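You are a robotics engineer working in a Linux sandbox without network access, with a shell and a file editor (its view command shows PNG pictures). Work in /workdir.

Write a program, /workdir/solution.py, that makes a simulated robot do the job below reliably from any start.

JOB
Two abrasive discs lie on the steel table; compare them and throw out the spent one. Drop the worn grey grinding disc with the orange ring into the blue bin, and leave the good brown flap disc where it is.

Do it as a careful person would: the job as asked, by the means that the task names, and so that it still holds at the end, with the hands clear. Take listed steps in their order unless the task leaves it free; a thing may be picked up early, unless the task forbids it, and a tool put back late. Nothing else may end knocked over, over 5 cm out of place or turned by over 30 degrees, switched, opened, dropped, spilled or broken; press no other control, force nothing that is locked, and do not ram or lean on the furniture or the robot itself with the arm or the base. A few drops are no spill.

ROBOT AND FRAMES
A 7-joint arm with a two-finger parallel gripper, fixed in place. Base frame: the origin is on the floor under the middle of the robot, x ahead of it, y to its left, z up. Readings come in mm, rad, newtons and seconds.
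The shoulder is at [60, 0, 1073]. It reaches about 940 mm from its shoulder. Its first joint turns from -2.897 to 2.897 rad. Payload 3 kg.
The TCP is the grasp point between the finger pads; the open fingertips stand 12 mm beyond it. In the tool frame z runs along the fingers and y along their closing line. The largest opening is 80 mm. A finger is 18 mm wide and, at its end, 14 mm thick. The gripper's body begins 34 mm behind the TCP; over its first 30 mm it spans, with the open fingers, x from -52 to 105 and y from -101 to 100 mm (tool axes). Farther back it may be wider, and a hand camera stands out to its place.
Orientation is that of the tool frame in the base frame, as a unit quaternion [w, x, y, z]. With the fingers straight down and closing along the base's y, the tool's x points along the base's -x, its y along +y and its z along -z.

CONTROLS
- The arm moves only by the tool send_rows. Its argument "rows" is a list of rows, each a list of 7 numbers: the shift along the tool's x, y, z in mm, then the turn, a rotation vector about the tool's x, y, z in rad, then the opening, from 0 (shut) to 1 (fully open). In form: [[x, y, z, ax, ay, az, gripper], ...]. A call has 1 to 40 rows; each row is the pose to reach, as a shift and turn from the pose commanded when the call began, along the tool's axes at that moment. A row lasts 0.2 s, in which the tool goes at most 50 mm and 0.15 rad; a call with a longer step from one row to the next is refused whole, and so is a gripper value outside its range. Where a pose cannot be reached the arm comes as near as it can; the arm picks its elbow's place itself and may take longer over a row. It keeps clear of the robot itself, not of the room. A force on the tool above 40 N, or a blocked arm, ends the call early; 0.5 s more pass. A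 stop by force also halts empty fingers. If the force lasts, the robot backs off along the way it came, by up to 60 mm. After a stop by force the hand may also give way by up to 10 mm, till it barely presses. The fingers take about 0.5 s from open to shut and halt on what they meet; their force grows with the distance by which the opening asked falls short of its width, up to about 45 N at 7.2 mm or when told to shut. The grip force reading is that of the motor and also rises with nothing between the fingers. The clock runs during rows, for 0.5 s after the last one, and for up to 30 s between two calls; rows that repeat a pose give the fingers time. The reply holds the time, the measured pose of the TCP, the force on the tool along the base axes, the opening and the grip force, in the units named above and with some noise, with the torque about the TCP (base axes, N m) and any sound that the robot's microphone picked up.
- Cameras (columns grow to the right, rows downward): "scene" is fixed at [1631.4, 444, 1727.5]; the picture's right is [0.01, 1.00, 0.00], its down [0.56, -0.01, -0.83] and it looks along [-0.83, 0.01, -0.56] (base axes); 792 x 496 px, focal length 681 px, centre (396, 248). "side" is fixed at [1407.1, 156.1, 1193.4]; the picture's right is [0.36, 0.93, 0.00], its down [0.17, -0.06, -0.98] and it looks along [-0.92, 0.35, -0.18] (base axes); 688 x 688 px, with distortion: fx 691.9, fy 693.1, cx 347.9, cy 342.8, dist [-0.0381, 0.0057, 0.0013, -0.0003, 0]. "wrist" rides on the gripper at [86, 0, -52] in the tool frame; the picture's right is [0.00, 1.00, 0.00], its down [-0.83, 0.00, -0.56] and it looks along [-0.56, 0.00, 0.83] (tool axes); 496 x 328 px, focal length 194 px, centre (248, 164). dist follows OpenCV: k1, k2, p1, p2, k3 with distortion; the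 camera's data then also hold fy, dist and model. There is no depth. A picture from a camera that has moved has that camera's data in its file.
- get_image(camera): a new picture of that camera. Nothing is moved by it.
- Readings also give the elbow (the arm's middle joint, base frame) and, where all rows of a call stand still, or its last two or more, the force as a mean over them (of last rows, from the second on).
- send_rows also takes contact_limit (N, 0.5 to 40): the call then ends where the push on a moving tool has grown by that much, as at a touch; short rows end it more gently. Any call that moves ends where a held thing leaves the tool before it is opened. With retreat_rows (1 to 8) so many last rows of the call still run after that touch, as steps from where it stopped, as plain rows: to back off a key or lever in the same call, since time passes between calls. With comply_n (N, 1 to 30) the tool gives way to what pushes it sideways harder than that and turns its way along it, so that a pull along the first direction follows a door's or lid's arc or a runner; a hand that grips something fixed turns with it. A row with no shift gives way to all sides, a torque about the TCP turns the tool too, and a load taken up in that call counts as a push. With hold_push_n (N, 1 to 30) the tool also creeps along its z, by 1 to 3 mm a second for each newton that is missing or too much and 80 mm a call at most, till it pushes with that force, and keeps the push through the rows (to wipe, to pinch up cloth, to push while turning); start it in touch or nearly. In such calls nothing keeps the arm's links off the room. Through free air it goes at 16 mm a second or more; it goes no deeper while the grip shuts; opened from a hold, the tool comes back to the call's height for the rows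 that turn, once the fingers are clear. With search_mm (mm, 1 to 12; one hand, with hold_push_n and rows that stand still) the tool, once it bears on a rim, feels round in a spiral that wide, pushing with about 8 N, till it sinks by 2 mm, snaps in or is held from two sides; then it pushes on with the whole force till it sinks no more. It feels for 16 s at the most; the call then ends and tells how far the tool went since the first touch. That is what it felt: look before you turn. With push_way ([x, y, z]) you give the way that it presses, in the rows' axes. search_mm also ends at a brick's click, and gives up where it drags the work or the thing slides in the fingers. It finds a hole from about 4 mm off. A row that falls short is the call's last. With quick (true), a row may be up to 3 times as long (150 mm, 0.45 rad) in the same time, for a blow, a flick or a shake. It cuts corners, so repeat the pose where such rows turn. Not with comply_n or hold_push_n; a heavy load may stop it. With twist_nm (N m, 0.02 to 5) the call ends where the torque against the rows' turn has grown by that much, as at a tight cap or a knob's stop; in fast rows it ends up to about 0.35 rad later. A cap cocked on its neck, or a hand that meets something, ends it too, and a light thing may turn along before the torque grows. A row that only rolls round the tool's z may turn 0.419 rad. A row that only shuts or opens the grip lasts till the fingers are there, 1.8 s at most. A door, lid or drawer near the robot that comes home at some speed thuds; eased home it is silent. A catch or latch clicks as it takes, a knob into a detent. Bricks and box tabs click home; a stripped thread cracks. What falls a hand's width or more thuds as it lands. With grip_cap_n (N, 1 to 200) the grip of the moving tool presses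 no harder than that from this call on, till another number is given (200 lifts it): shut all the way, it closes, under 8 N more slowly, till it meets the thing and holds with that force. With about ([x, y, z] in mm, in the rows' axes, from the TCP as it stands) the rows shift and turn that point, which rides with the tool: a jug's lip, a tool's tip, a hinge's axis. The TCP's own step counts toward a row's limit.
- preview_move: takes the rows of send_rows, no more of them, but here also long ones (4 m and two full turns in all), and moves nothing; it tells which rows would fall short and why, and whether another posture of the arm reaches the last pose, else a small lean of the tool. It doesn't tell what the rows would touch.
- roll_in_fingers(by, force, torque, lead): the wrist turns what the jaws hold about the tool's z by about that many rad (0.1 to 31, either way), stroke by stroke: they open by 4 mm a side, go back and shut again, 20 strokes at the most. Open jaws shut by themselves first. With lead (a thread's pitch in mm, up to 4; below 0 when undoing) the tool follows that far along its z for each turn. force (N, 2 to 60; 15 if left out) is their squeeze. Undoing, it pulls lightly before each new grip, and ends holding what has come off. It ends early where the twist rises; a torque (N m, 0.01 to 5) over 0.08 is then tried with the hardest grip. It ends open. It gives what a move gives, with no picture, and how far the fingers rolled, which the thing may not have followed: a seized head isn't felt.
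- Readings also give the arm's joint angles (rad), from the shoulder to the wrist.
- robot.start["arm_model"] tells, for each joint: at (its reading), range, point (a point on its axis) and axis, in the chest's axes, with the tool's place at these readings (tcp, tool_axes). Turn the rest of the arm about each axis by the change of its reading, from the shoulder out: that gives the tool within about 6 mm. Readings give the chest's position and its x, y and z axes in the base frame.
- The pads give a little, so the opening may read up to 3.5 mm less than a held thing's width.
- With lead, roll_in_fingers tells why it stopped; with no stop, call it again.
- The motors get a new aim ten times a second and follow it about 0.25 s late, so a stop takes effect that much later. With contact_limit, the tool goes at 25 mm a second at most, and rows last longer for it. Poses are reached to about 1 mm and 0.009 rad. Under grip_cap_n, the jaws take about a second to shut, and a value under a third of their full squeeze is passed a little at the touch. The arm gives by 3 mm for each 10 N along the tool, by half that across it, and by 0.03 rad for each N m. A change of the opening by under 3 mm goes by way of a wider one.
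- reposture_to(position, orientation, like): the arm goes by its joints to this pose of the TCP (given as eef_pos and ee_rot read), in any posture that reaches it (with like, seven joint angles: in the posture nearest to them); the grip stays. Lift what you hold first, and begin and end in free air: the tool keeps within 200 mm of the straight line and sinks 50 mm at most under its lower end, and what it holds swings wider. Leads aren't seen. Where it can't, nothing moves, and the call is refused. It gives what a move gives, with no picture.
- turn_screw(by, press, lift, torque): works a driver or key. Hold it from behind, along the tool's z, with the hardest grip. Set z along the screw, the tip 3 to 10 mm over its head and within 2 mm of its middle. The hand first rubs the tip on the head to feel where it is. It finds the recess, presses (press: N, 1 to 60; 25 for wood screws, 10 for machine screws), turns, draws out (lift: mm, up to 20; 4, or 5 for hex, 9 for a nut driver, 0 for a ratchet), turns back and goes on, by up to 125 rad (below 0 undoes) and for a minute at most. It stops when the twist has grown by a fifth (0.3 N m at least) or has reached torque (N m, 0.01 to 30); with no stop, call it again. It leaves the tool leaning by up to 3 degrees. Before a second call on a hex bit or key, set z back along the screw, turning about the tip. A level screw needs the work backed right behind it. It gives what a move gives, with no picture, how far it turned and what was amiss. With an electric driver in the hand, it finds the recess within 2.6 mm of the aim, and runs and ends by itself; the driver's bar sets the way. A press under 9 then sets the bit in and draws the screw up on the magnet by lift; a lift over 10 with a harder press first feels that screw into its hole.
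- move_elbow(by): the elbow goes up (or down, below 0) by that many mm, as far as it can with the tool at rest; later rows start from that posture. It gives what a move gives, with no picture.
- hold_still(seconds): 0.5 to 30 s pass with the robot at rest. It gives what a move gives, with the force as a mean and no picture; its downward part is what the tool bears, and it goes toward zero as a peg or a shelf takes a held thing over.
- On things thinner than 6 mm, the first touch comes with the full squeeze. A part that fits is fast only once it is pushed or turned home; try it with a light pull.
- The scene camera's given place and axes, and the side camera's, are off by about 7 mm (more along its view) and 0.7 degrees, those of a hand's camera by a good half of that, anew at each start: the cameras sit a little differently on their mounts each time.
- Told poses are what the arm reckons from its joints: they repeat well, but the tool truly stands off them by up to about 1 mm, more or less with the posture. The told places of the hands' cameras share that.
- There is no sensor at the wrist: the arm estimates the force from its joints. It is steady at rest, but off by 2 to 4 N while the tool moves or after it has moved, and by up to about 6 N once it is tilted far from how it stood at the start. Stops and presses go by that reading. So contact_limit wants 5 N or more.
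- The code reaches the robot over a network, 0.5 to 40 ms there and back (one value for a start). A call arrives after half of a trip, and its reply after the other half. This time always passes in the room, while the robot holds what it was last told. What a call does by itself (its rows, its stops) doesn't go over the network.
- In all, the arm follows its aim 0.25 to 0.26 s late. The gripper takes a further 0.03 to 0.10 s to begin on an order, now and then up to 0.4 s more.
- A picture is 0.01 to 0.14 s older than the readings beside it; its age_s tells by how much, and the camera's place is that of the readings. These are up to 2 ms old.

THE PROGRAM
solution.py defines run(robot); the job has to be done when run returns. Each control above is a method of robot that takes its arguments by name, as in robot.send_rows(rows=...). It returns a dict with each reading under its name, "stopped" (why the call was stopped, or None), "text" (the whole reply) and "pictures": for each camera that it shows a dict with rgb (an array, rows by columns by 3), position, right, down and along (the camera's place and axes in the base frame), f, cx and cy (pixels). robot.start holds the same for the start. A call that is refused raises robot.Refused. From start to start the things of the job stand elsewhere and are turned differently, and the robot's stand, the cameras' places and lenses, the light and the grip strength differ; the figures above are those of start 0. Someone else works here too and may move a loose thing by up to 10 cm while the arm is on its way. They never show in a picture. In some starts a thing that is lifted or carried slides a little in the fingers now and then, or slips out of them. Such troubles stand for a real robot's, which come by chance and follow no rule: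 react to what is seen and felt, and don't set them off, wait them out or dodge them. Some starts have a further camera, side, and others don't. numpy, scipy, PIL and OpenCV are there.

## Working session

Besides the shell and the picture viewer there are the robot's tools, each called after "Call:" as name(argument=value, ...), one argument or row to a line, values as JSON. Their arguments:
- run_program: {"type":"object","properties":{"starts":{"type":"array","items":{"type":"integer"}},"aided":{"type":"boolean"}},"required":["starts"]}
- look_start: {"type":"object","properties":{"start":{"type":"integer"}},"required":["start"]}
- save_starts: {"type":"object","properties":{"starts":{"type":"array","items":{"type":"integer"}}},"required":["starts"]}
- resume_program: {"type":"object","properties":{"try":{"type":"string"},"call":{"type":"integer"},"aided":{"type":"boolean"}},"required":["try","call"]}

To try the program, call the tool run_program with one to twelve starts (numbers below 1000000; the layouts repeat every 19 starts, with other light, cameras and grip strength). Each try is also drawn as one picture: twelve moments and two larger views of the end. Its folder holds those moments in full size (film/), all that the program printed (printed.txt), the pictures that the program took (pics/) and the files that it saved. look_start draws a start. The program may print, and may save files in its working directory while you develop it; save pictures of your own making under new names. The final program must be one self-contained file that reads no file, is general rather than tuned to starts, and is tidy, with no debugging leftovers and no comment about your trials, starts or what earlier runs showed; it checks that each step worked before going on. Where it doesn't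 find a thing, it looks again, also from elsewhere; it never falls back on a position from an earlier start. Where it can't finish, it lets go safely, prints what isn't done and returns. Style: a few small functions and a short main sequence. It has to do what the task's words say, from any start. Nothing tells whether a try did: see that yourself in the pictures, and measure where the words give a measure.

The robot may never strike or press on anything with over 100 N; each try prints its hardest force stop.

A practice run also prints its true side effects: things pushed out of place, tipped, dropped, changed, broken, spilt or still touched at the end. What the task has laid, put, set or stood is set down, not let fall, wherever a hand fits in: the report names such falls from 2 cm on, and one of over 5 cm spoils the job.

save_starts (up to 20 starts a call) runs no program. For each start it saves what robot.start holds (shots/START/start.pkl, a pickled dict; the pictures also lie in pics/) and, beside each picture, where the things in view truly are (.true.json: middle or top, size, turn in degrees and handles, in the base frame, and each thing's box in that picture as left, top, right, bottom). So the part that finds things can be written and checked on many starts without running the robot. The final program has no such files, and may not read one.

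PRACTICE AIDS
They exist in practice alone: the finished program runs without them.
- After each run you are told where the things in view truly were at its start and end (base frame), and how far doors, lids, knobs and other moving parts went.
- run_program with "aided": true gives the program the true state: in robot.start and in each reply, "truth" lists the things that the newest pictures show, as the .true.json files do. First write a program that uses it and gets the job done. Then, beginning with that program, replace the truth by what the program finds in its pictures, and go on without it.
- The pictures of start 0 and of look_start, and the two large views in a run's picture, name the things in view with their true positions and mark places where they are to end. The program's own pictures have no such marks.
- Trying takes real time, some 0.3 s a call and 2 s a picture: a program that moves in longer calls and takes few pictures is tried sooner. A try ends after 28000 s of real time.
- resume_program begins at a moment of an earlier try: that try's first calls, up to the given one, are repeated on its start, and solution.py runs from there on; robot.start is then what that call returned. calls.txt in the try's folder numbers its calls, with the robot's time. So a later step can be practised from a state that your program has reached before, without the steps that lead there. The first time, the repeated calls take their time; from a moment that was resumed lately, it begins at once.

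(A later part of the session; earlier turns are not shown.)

View /tmp/m_scene0.png

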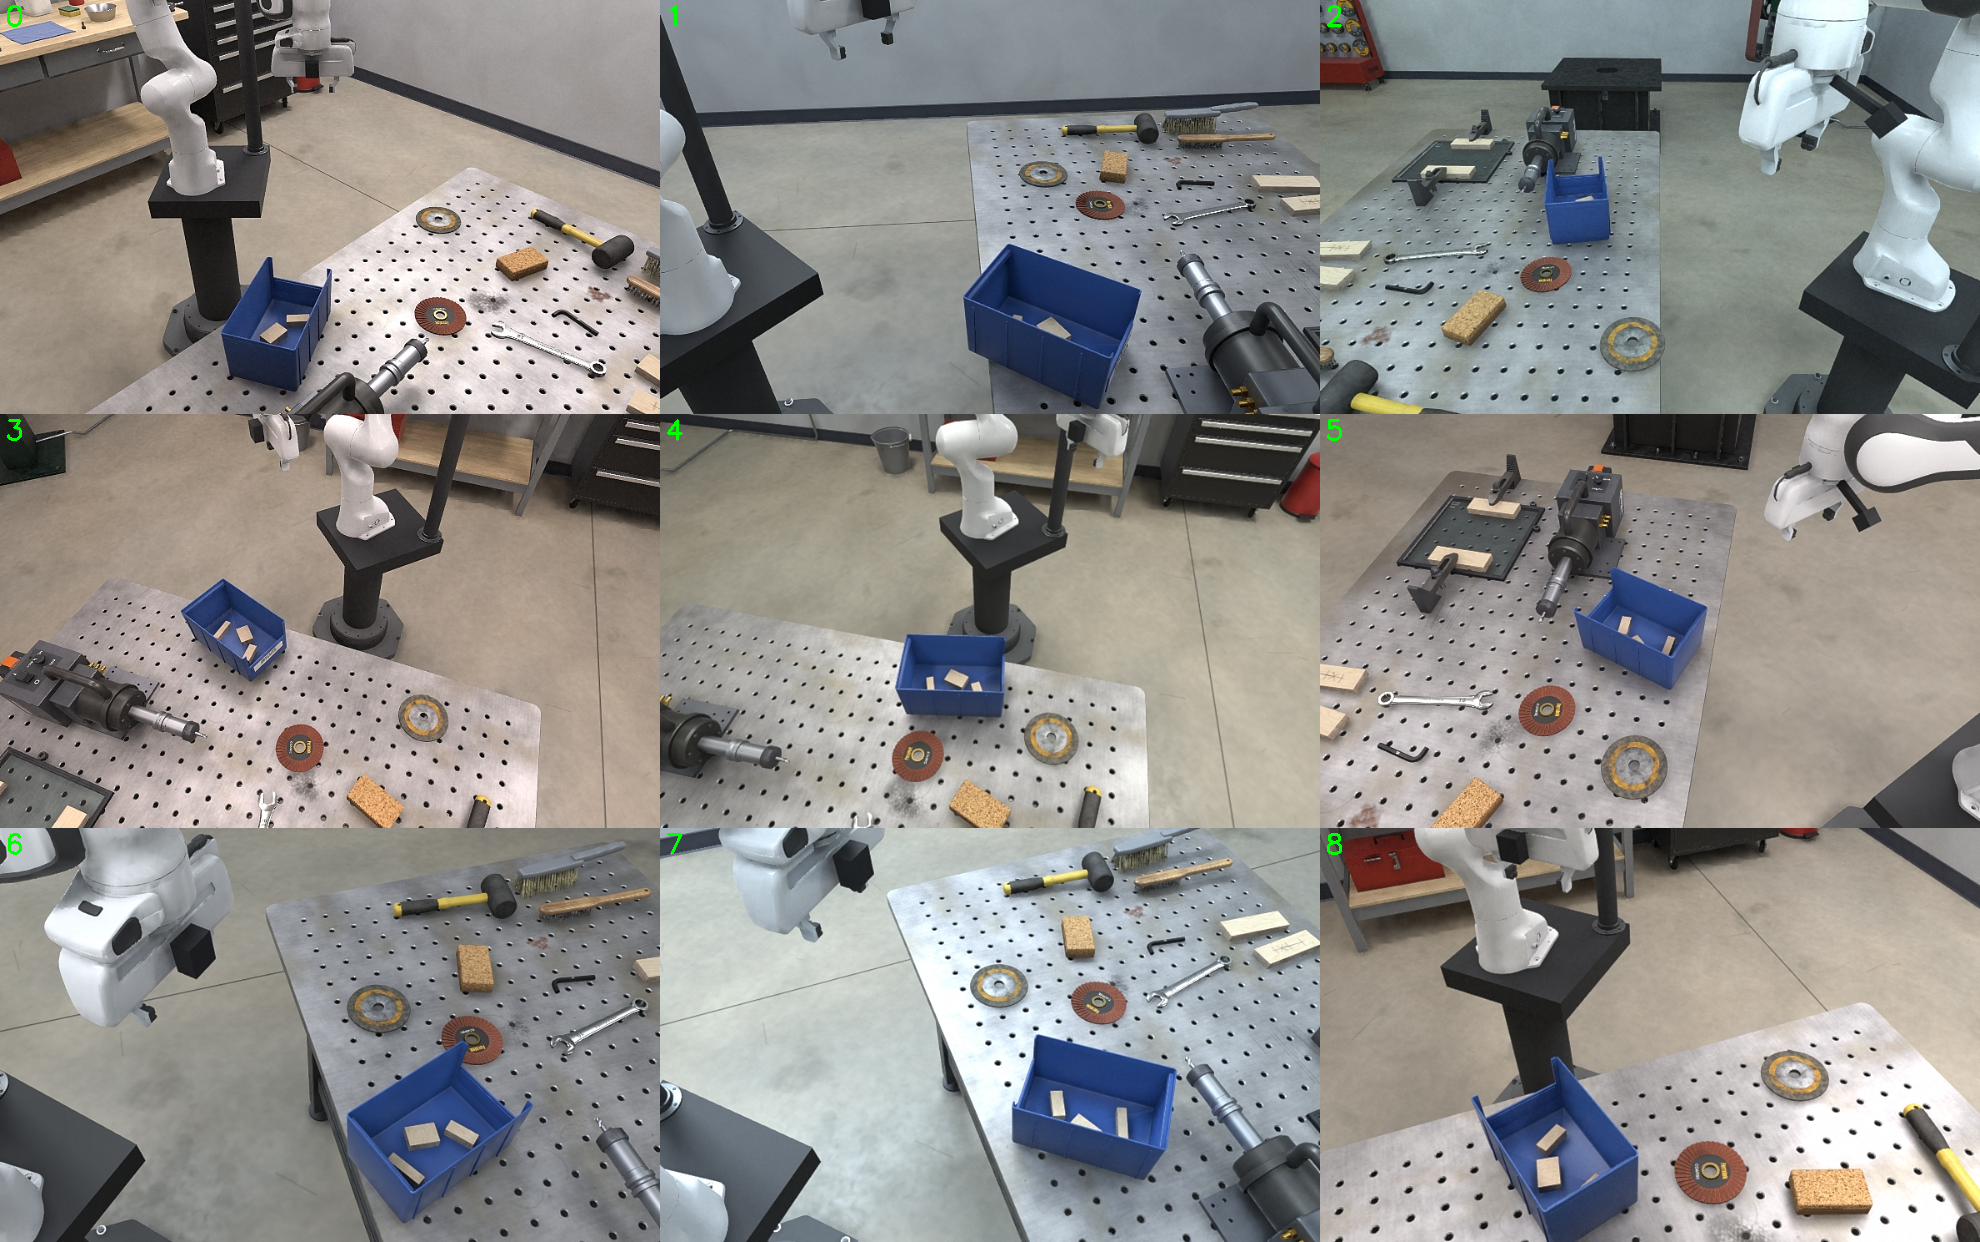

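View /tmp/m_scene1.png

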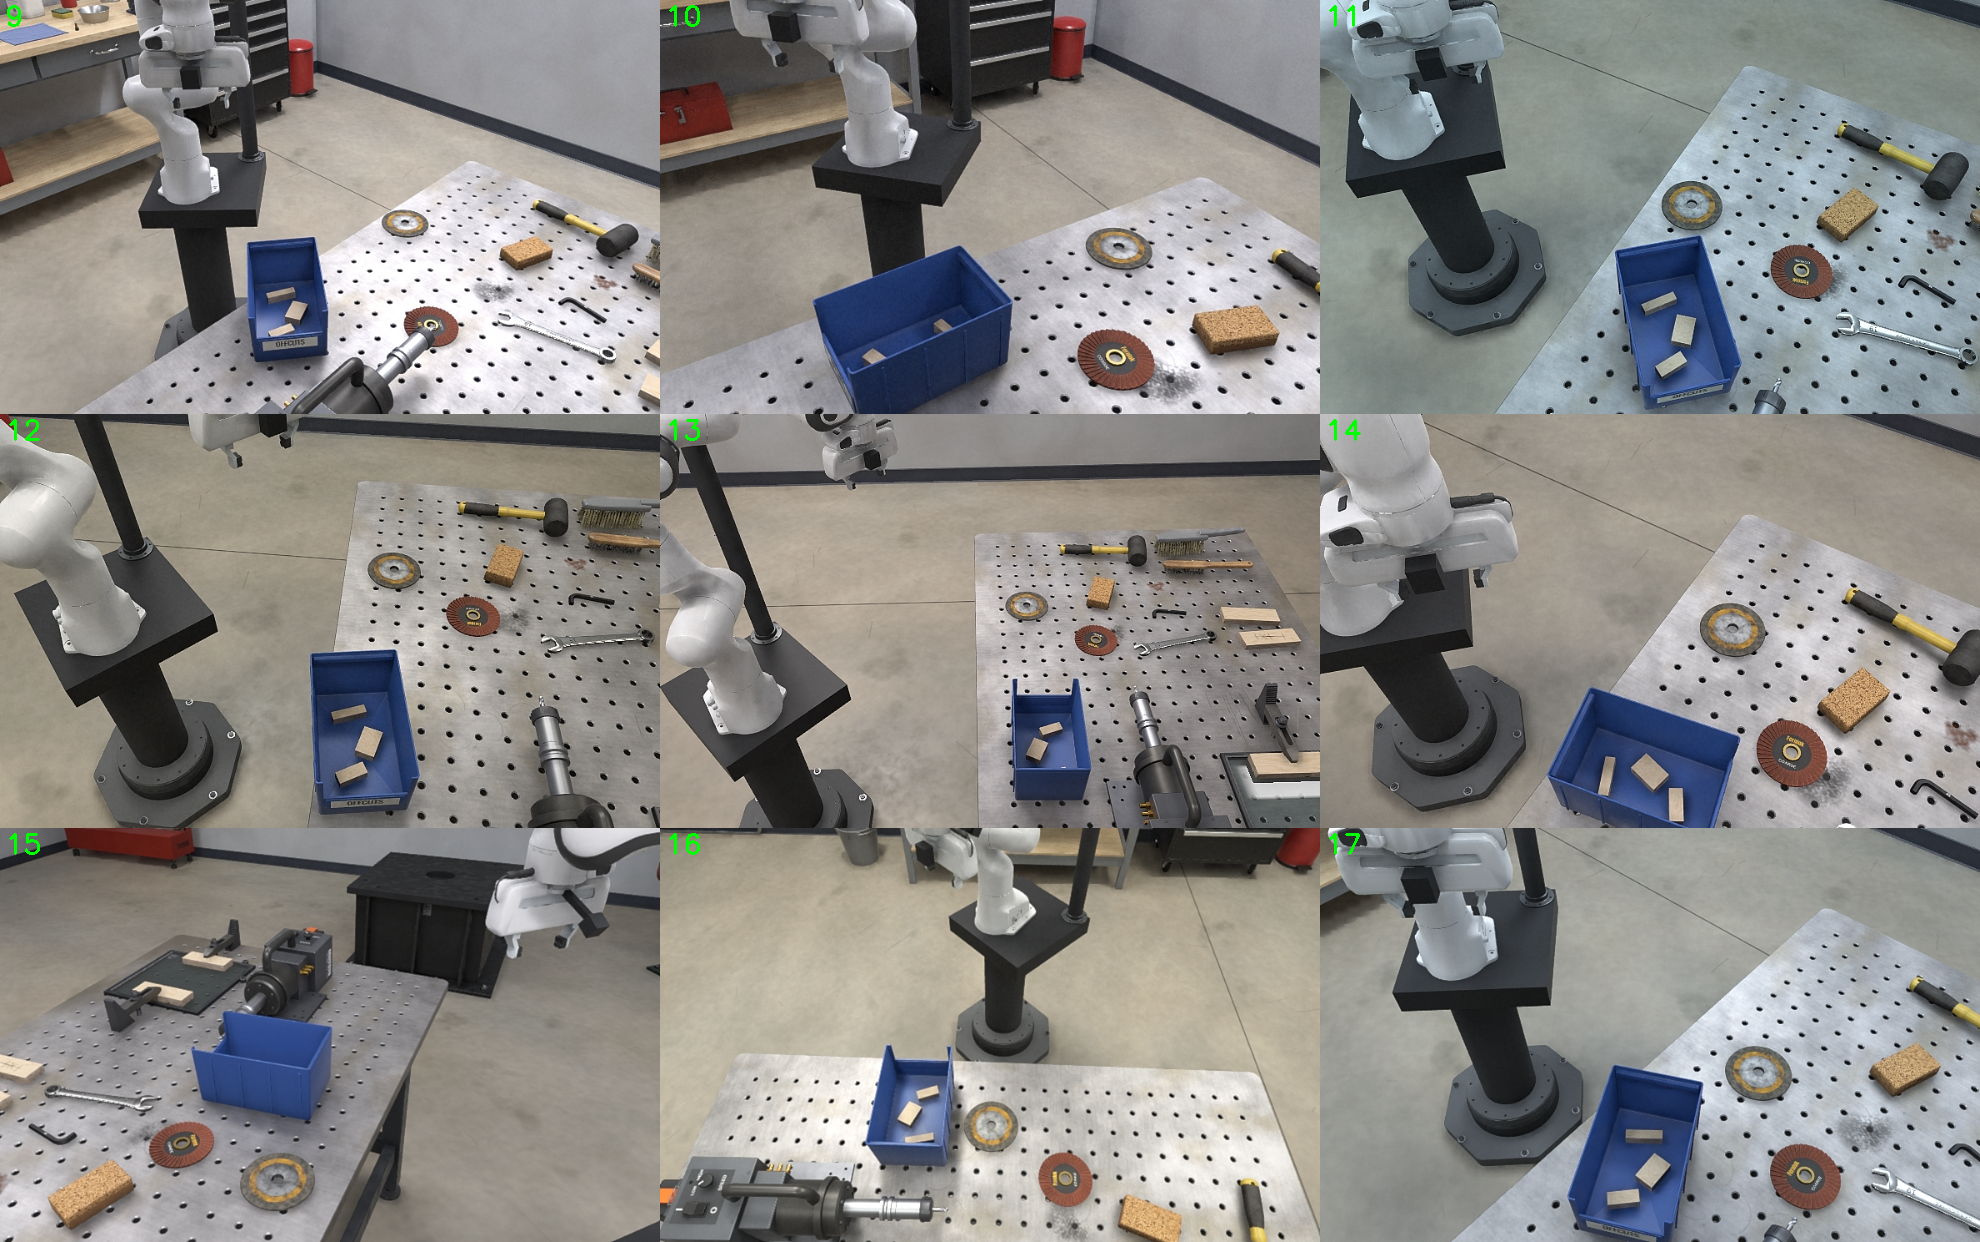

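View /tmp/m_wrist.png

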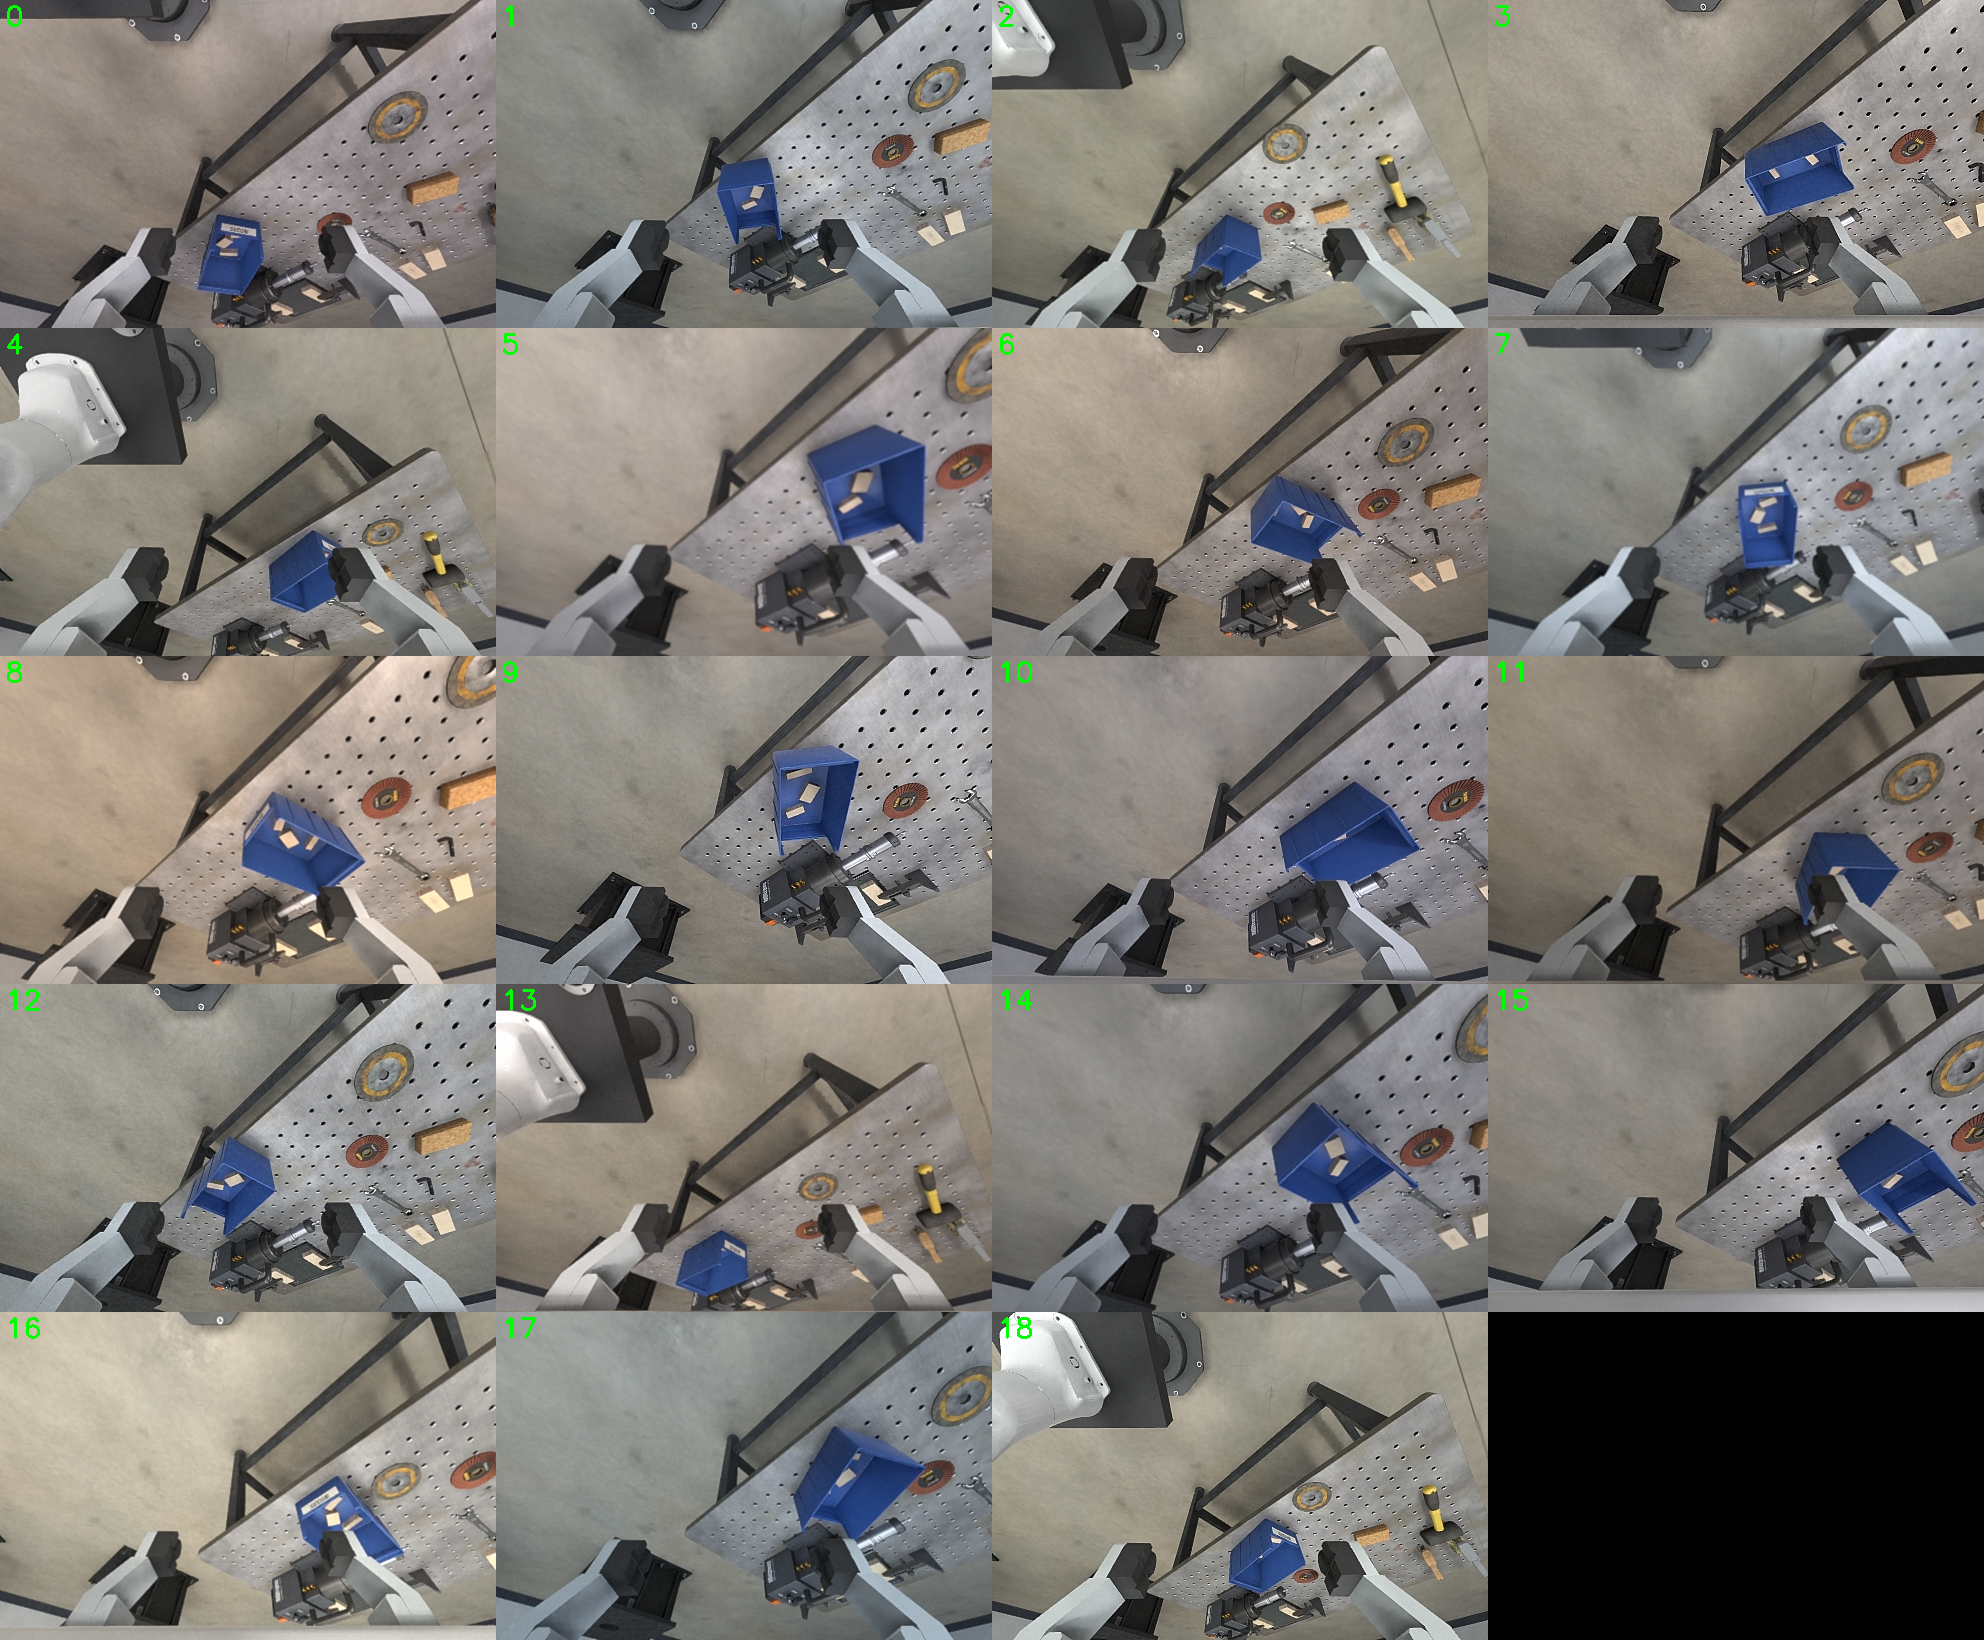

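```bash
cd /workdir; python3 - <<'E'
import pickle,numpy as np,cv2,json
ims=[]
for s in range(19):
  st=pickle.load(open(f'shots/{s}/start.pkl','rb'))
  for cam in ['scene','side']:
    for t in json.load(open(f'shots/{s}/pics/000_{cam}.true.json'))['things']:
      if t['name'].startswith('worn'):
        b=t['box']; w=b[2]-b[0]
        if w<72: continue
        cx,cy=(b[0]+b[2])/2,(b[1]+b[3])/2
        im=cv2.getRectSubPix(st['pictures'][cam]['rgb'][:,:,::-1].copy(),(int(w*1.3),int(w*1.3*0.8)),(cx,cy))
        im=cv2.resize(im,(400,320),interpolation=cv2.INTER_CUBIC)
        cv2.putText(im,f'{s} {cam} {w}',(5,25),0,0.7,(0,255,0),2)
        ims.append(im)
print(len(ims))
ims=ims[:20]
while len(ims)%5: ims.append(ims[0]*0)
cv2.imwrite('/tmp/z.png',np.vstack([np.hstack(ims[i:i+5]) for i in range(0,len(ims),5)]))
E
```

```text
25
```

View /tmp/z.png

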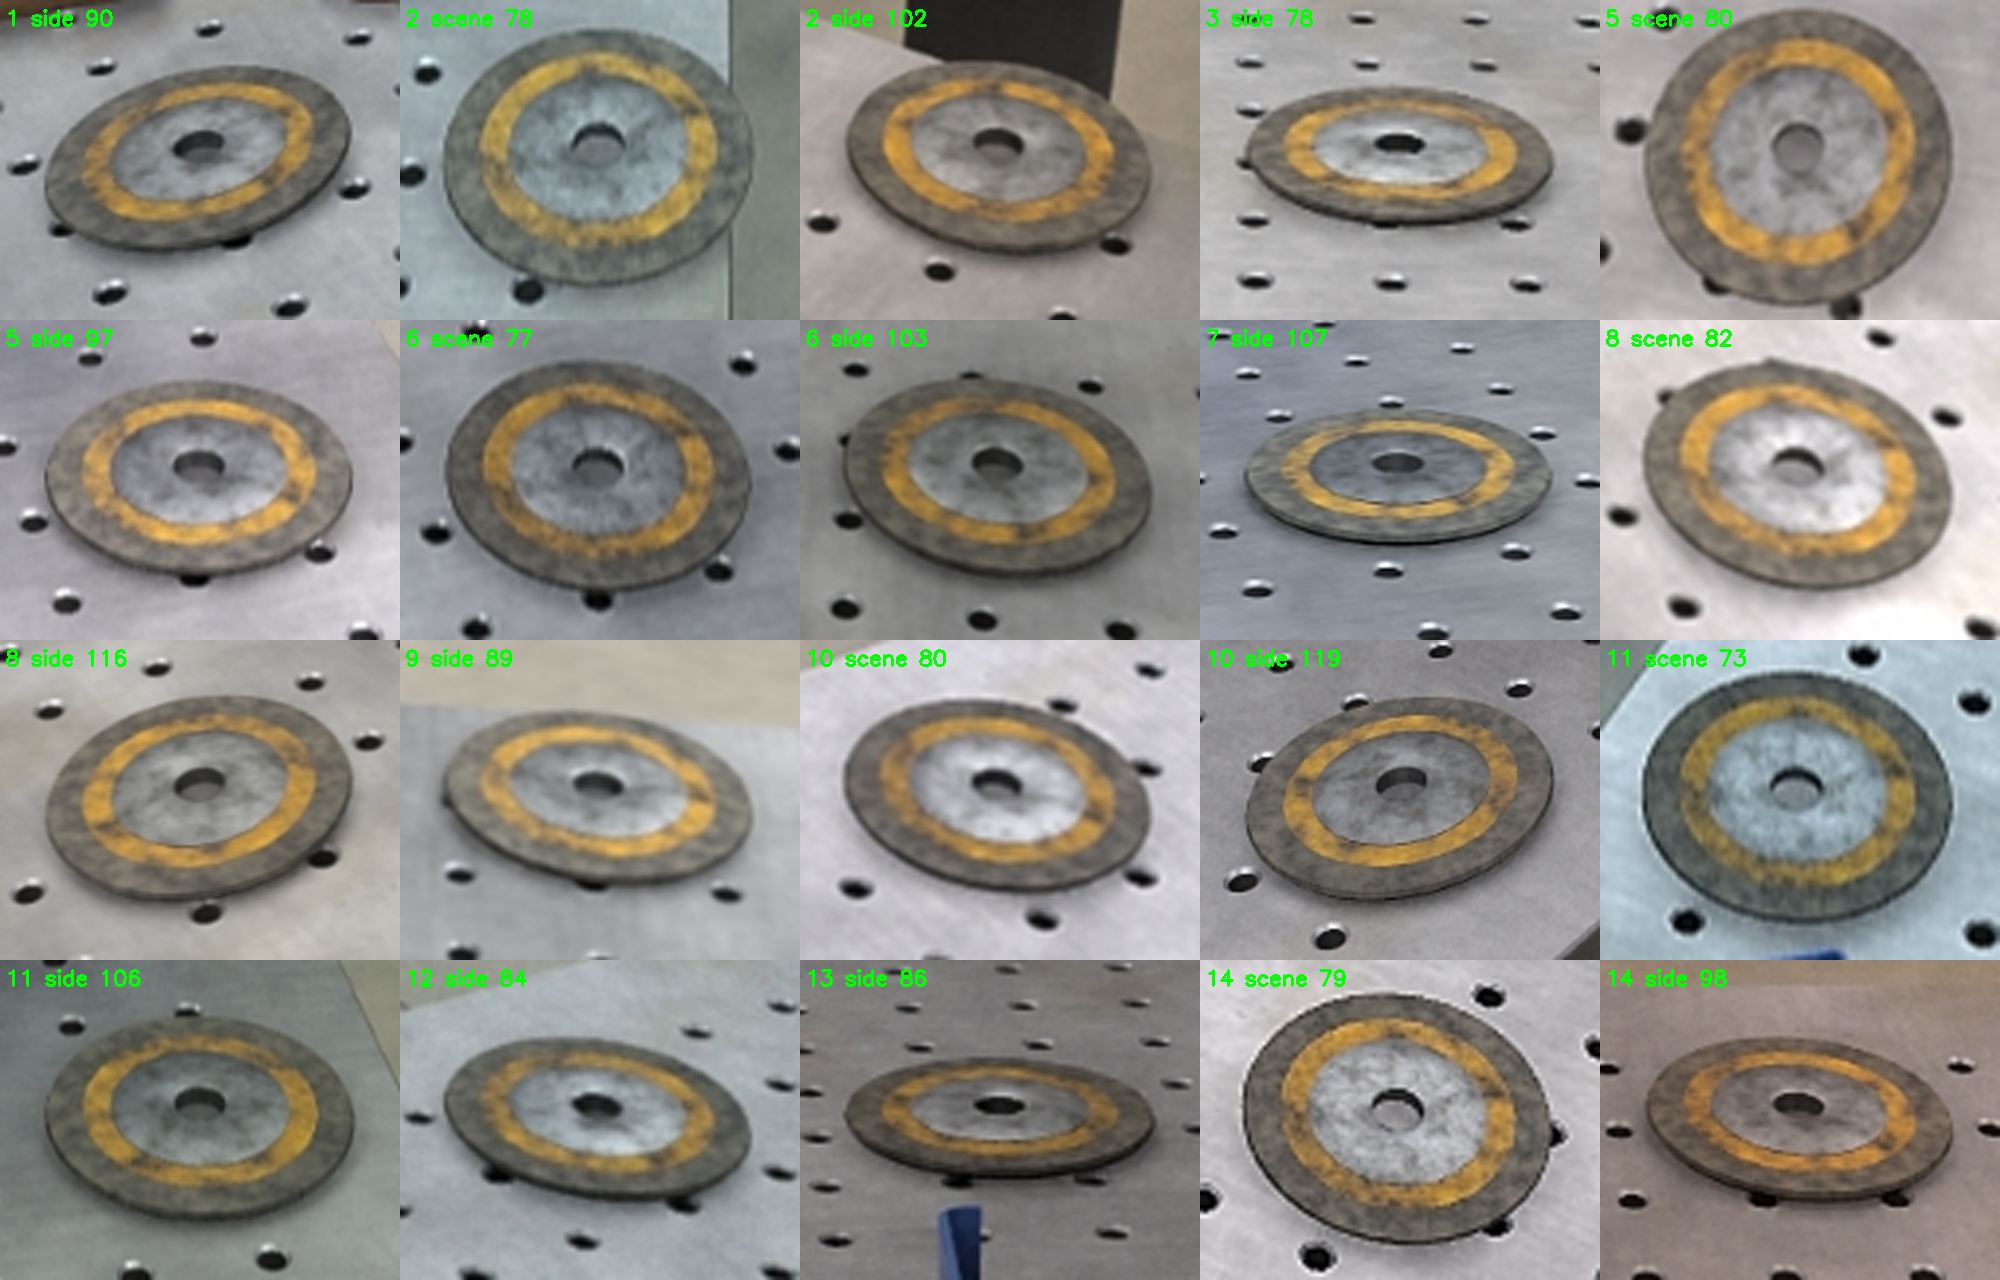

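```bash
mkdir -p /workdir/dev; cd /workdir; cat > dev/common.py <<'E'
import pickle,json,glob,numpy as np,cv2
def load(s): return pickle.load(open(f'/workdir/shots/{s}/start.pkl','rb'))
def truth(s):
    T={}
    for f in glob.glob(f'/workdir/shots/{s}/pics/*.true.json'):
        for t in json.load(open(f))['things']: T[t['name'][:4]]=t
    return T
def project(p,P):
    d=np.asarray(P,float)-p['position']
    z=d@p['along']; x=d@p['right']/z; y=d@p['down']/z
    if 'dist' in p:
        k1,k2,p1,p2,k3=p['dist']; r2=x*x+y*y; g=1+k1*r2+k2*r2**2+k3*r2**3
        x,y=x*g+2*p1*x*y+p2*(r2+2*x*x), y*g+p1*(r2+2*y*y)+2*p2*x*y
    return np.stack([p['cx']+p['f']*x,p['cy']+p.get('fy',p['f'])*y],-1),z
def ortho(p,z,x0,x1,y0,y1,res):
    X,Y=np.meshgrid(np.arange(x0,x1,res),np.arange(y1,y0,-res))
    uv,d=project(p,np.stack([X,Y,0*X+z],-1)); uv[d<0]=-10
    return cv2.remap(p['rgb'],uv[...,0].astype('f4'),uv[...,1].astype('f4'),cv2.INTER_LINEAR)
E
python3 - <<'E'
import sys; sys.path.insert(0,'dev')
from common import *
ims=[]
for s in range(19):
    st=load(s)
    print(s,{c:(p['rgb'].shape[:2],p['f'],'dist' in p) for c,p in st['pictures'].items()})
    im=ortho(st['pictures']['scene'],800,-100,1100,-100,1100,3)[:,:,::-1].copy()
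    cv2.circle(im,(int(160/3),int(1100/3)),4,(0,0,255),-1)
    for r in (600,800): cv2.circle(im,(int(160/3),int(1100/3)),r//3,(0,0,255),1)
    cv2.putText(im,str(s),(5,25),0,0.9,(0,255,0),2); ims.append(im)
ims.append(ims[0]*0)
cv2.imwrite('/tmp/o.png',np.vstack([np.hstack(ims[i:i+5]) for i in range(0,20,5)]))
E
```

```text
0 {'scene': ((496, 792), 681.4, False), 'wrist': ((328, 496), 193.8, False), 'side': ((688, 688), 691.9, True)}
1 {'scene': ((496, 792), 604.1, False), 'wrist': ((328, 496), 193.8, False), 'side': ((688, 688), 601.7, True)}
2 {'scene': ((496, 792), 490.1, False), 'wrist': ((328, 496), 193.8, False), 'side': ((688, 688), 661.8, True)}
3 {'scene': ((496, 792), 479.2, False), 'wrist': ((328, 496), 193.8, False), 'side': ((688, 688), 772.8, True)}
4 {'scene': ((496, 792), 473.8, False), 'wrist': ((328, 496), 193.8, False), 'side': ((688, 688), 886.6, True)}
5 {'scene': ((496, 792), 570.9, False), 'wrist': ((328, 496), 193.8, False), 'side': ((688, 688), 886.6, True)}
6 {'scene': ((496, 792), 681.4, False), 'wrist': ((328, 496), 193.8, False), 'side': ((688, 688), 677.3, True)}
7 {'scene': ((496, 792), 634.6, False), 'wrist': ((328, 496), 193.8, False), 'side': ((688, 688), 886.6, True)}
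8 {'scene': ((496, 792), 681.4, False), 'wrist': ((328, 496), 193.8, False), 'side': ((688, 688), 748.7, True)}
9 {'scene': ((496, 792), 681.4, False), 'wrist': ((328, 496), 193.8, False), 'side': ((688, 688), 671.7, True)}
10 {'scene': ((496, 792), 681.4, False), 'wrist': ((328, 496), 193.8, False), 'side': ((688, 688), 684.3, True)}
11 {'scene': ((496, 792), 681.4, False), 'wrist': ((328, 496), 193.8, False), 'side': ((688, 688), 703.7, True)}
12 {'scene': ((496, 792), 610.6, False), 'wrist': ((328, 496), 193.8, False), 'side': ((688, 688), 679.1, True)}
13 {'scene': ((496, 792), 681.4, False), 'wrist': ((328, 496), 193.8, False), 'side': ((688, 688), 886.6, True)}
14 {'scene': ((496, 792), 681.4, False), 'wrist': ((328, 496), 193.8, False), 'side': ((688, 688), 686.4, True)}
15 {'scene': ((496, 792), 645.7, False), 'wrist': ((328, 496), 193.8, False), 'side': ((688, 688), 658.7, True)}
16 {'scene': ((496, 792), 516.5, False), 'wrist': ((328, 496), 193.8, False), 'side': ((688, 688), 712.9, True)}
17 {'scene': ((496, 792), 681.4, False), 'wrist': ((328, 496), 193.8, False), 'side': ((688, 688), 694.0, True)}
18 {'scene': ((496, 792), 681.4, False), 'wrist': ((328, 496), 193.8, False), 'side': ((688, 688), 807.7, True)}
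```

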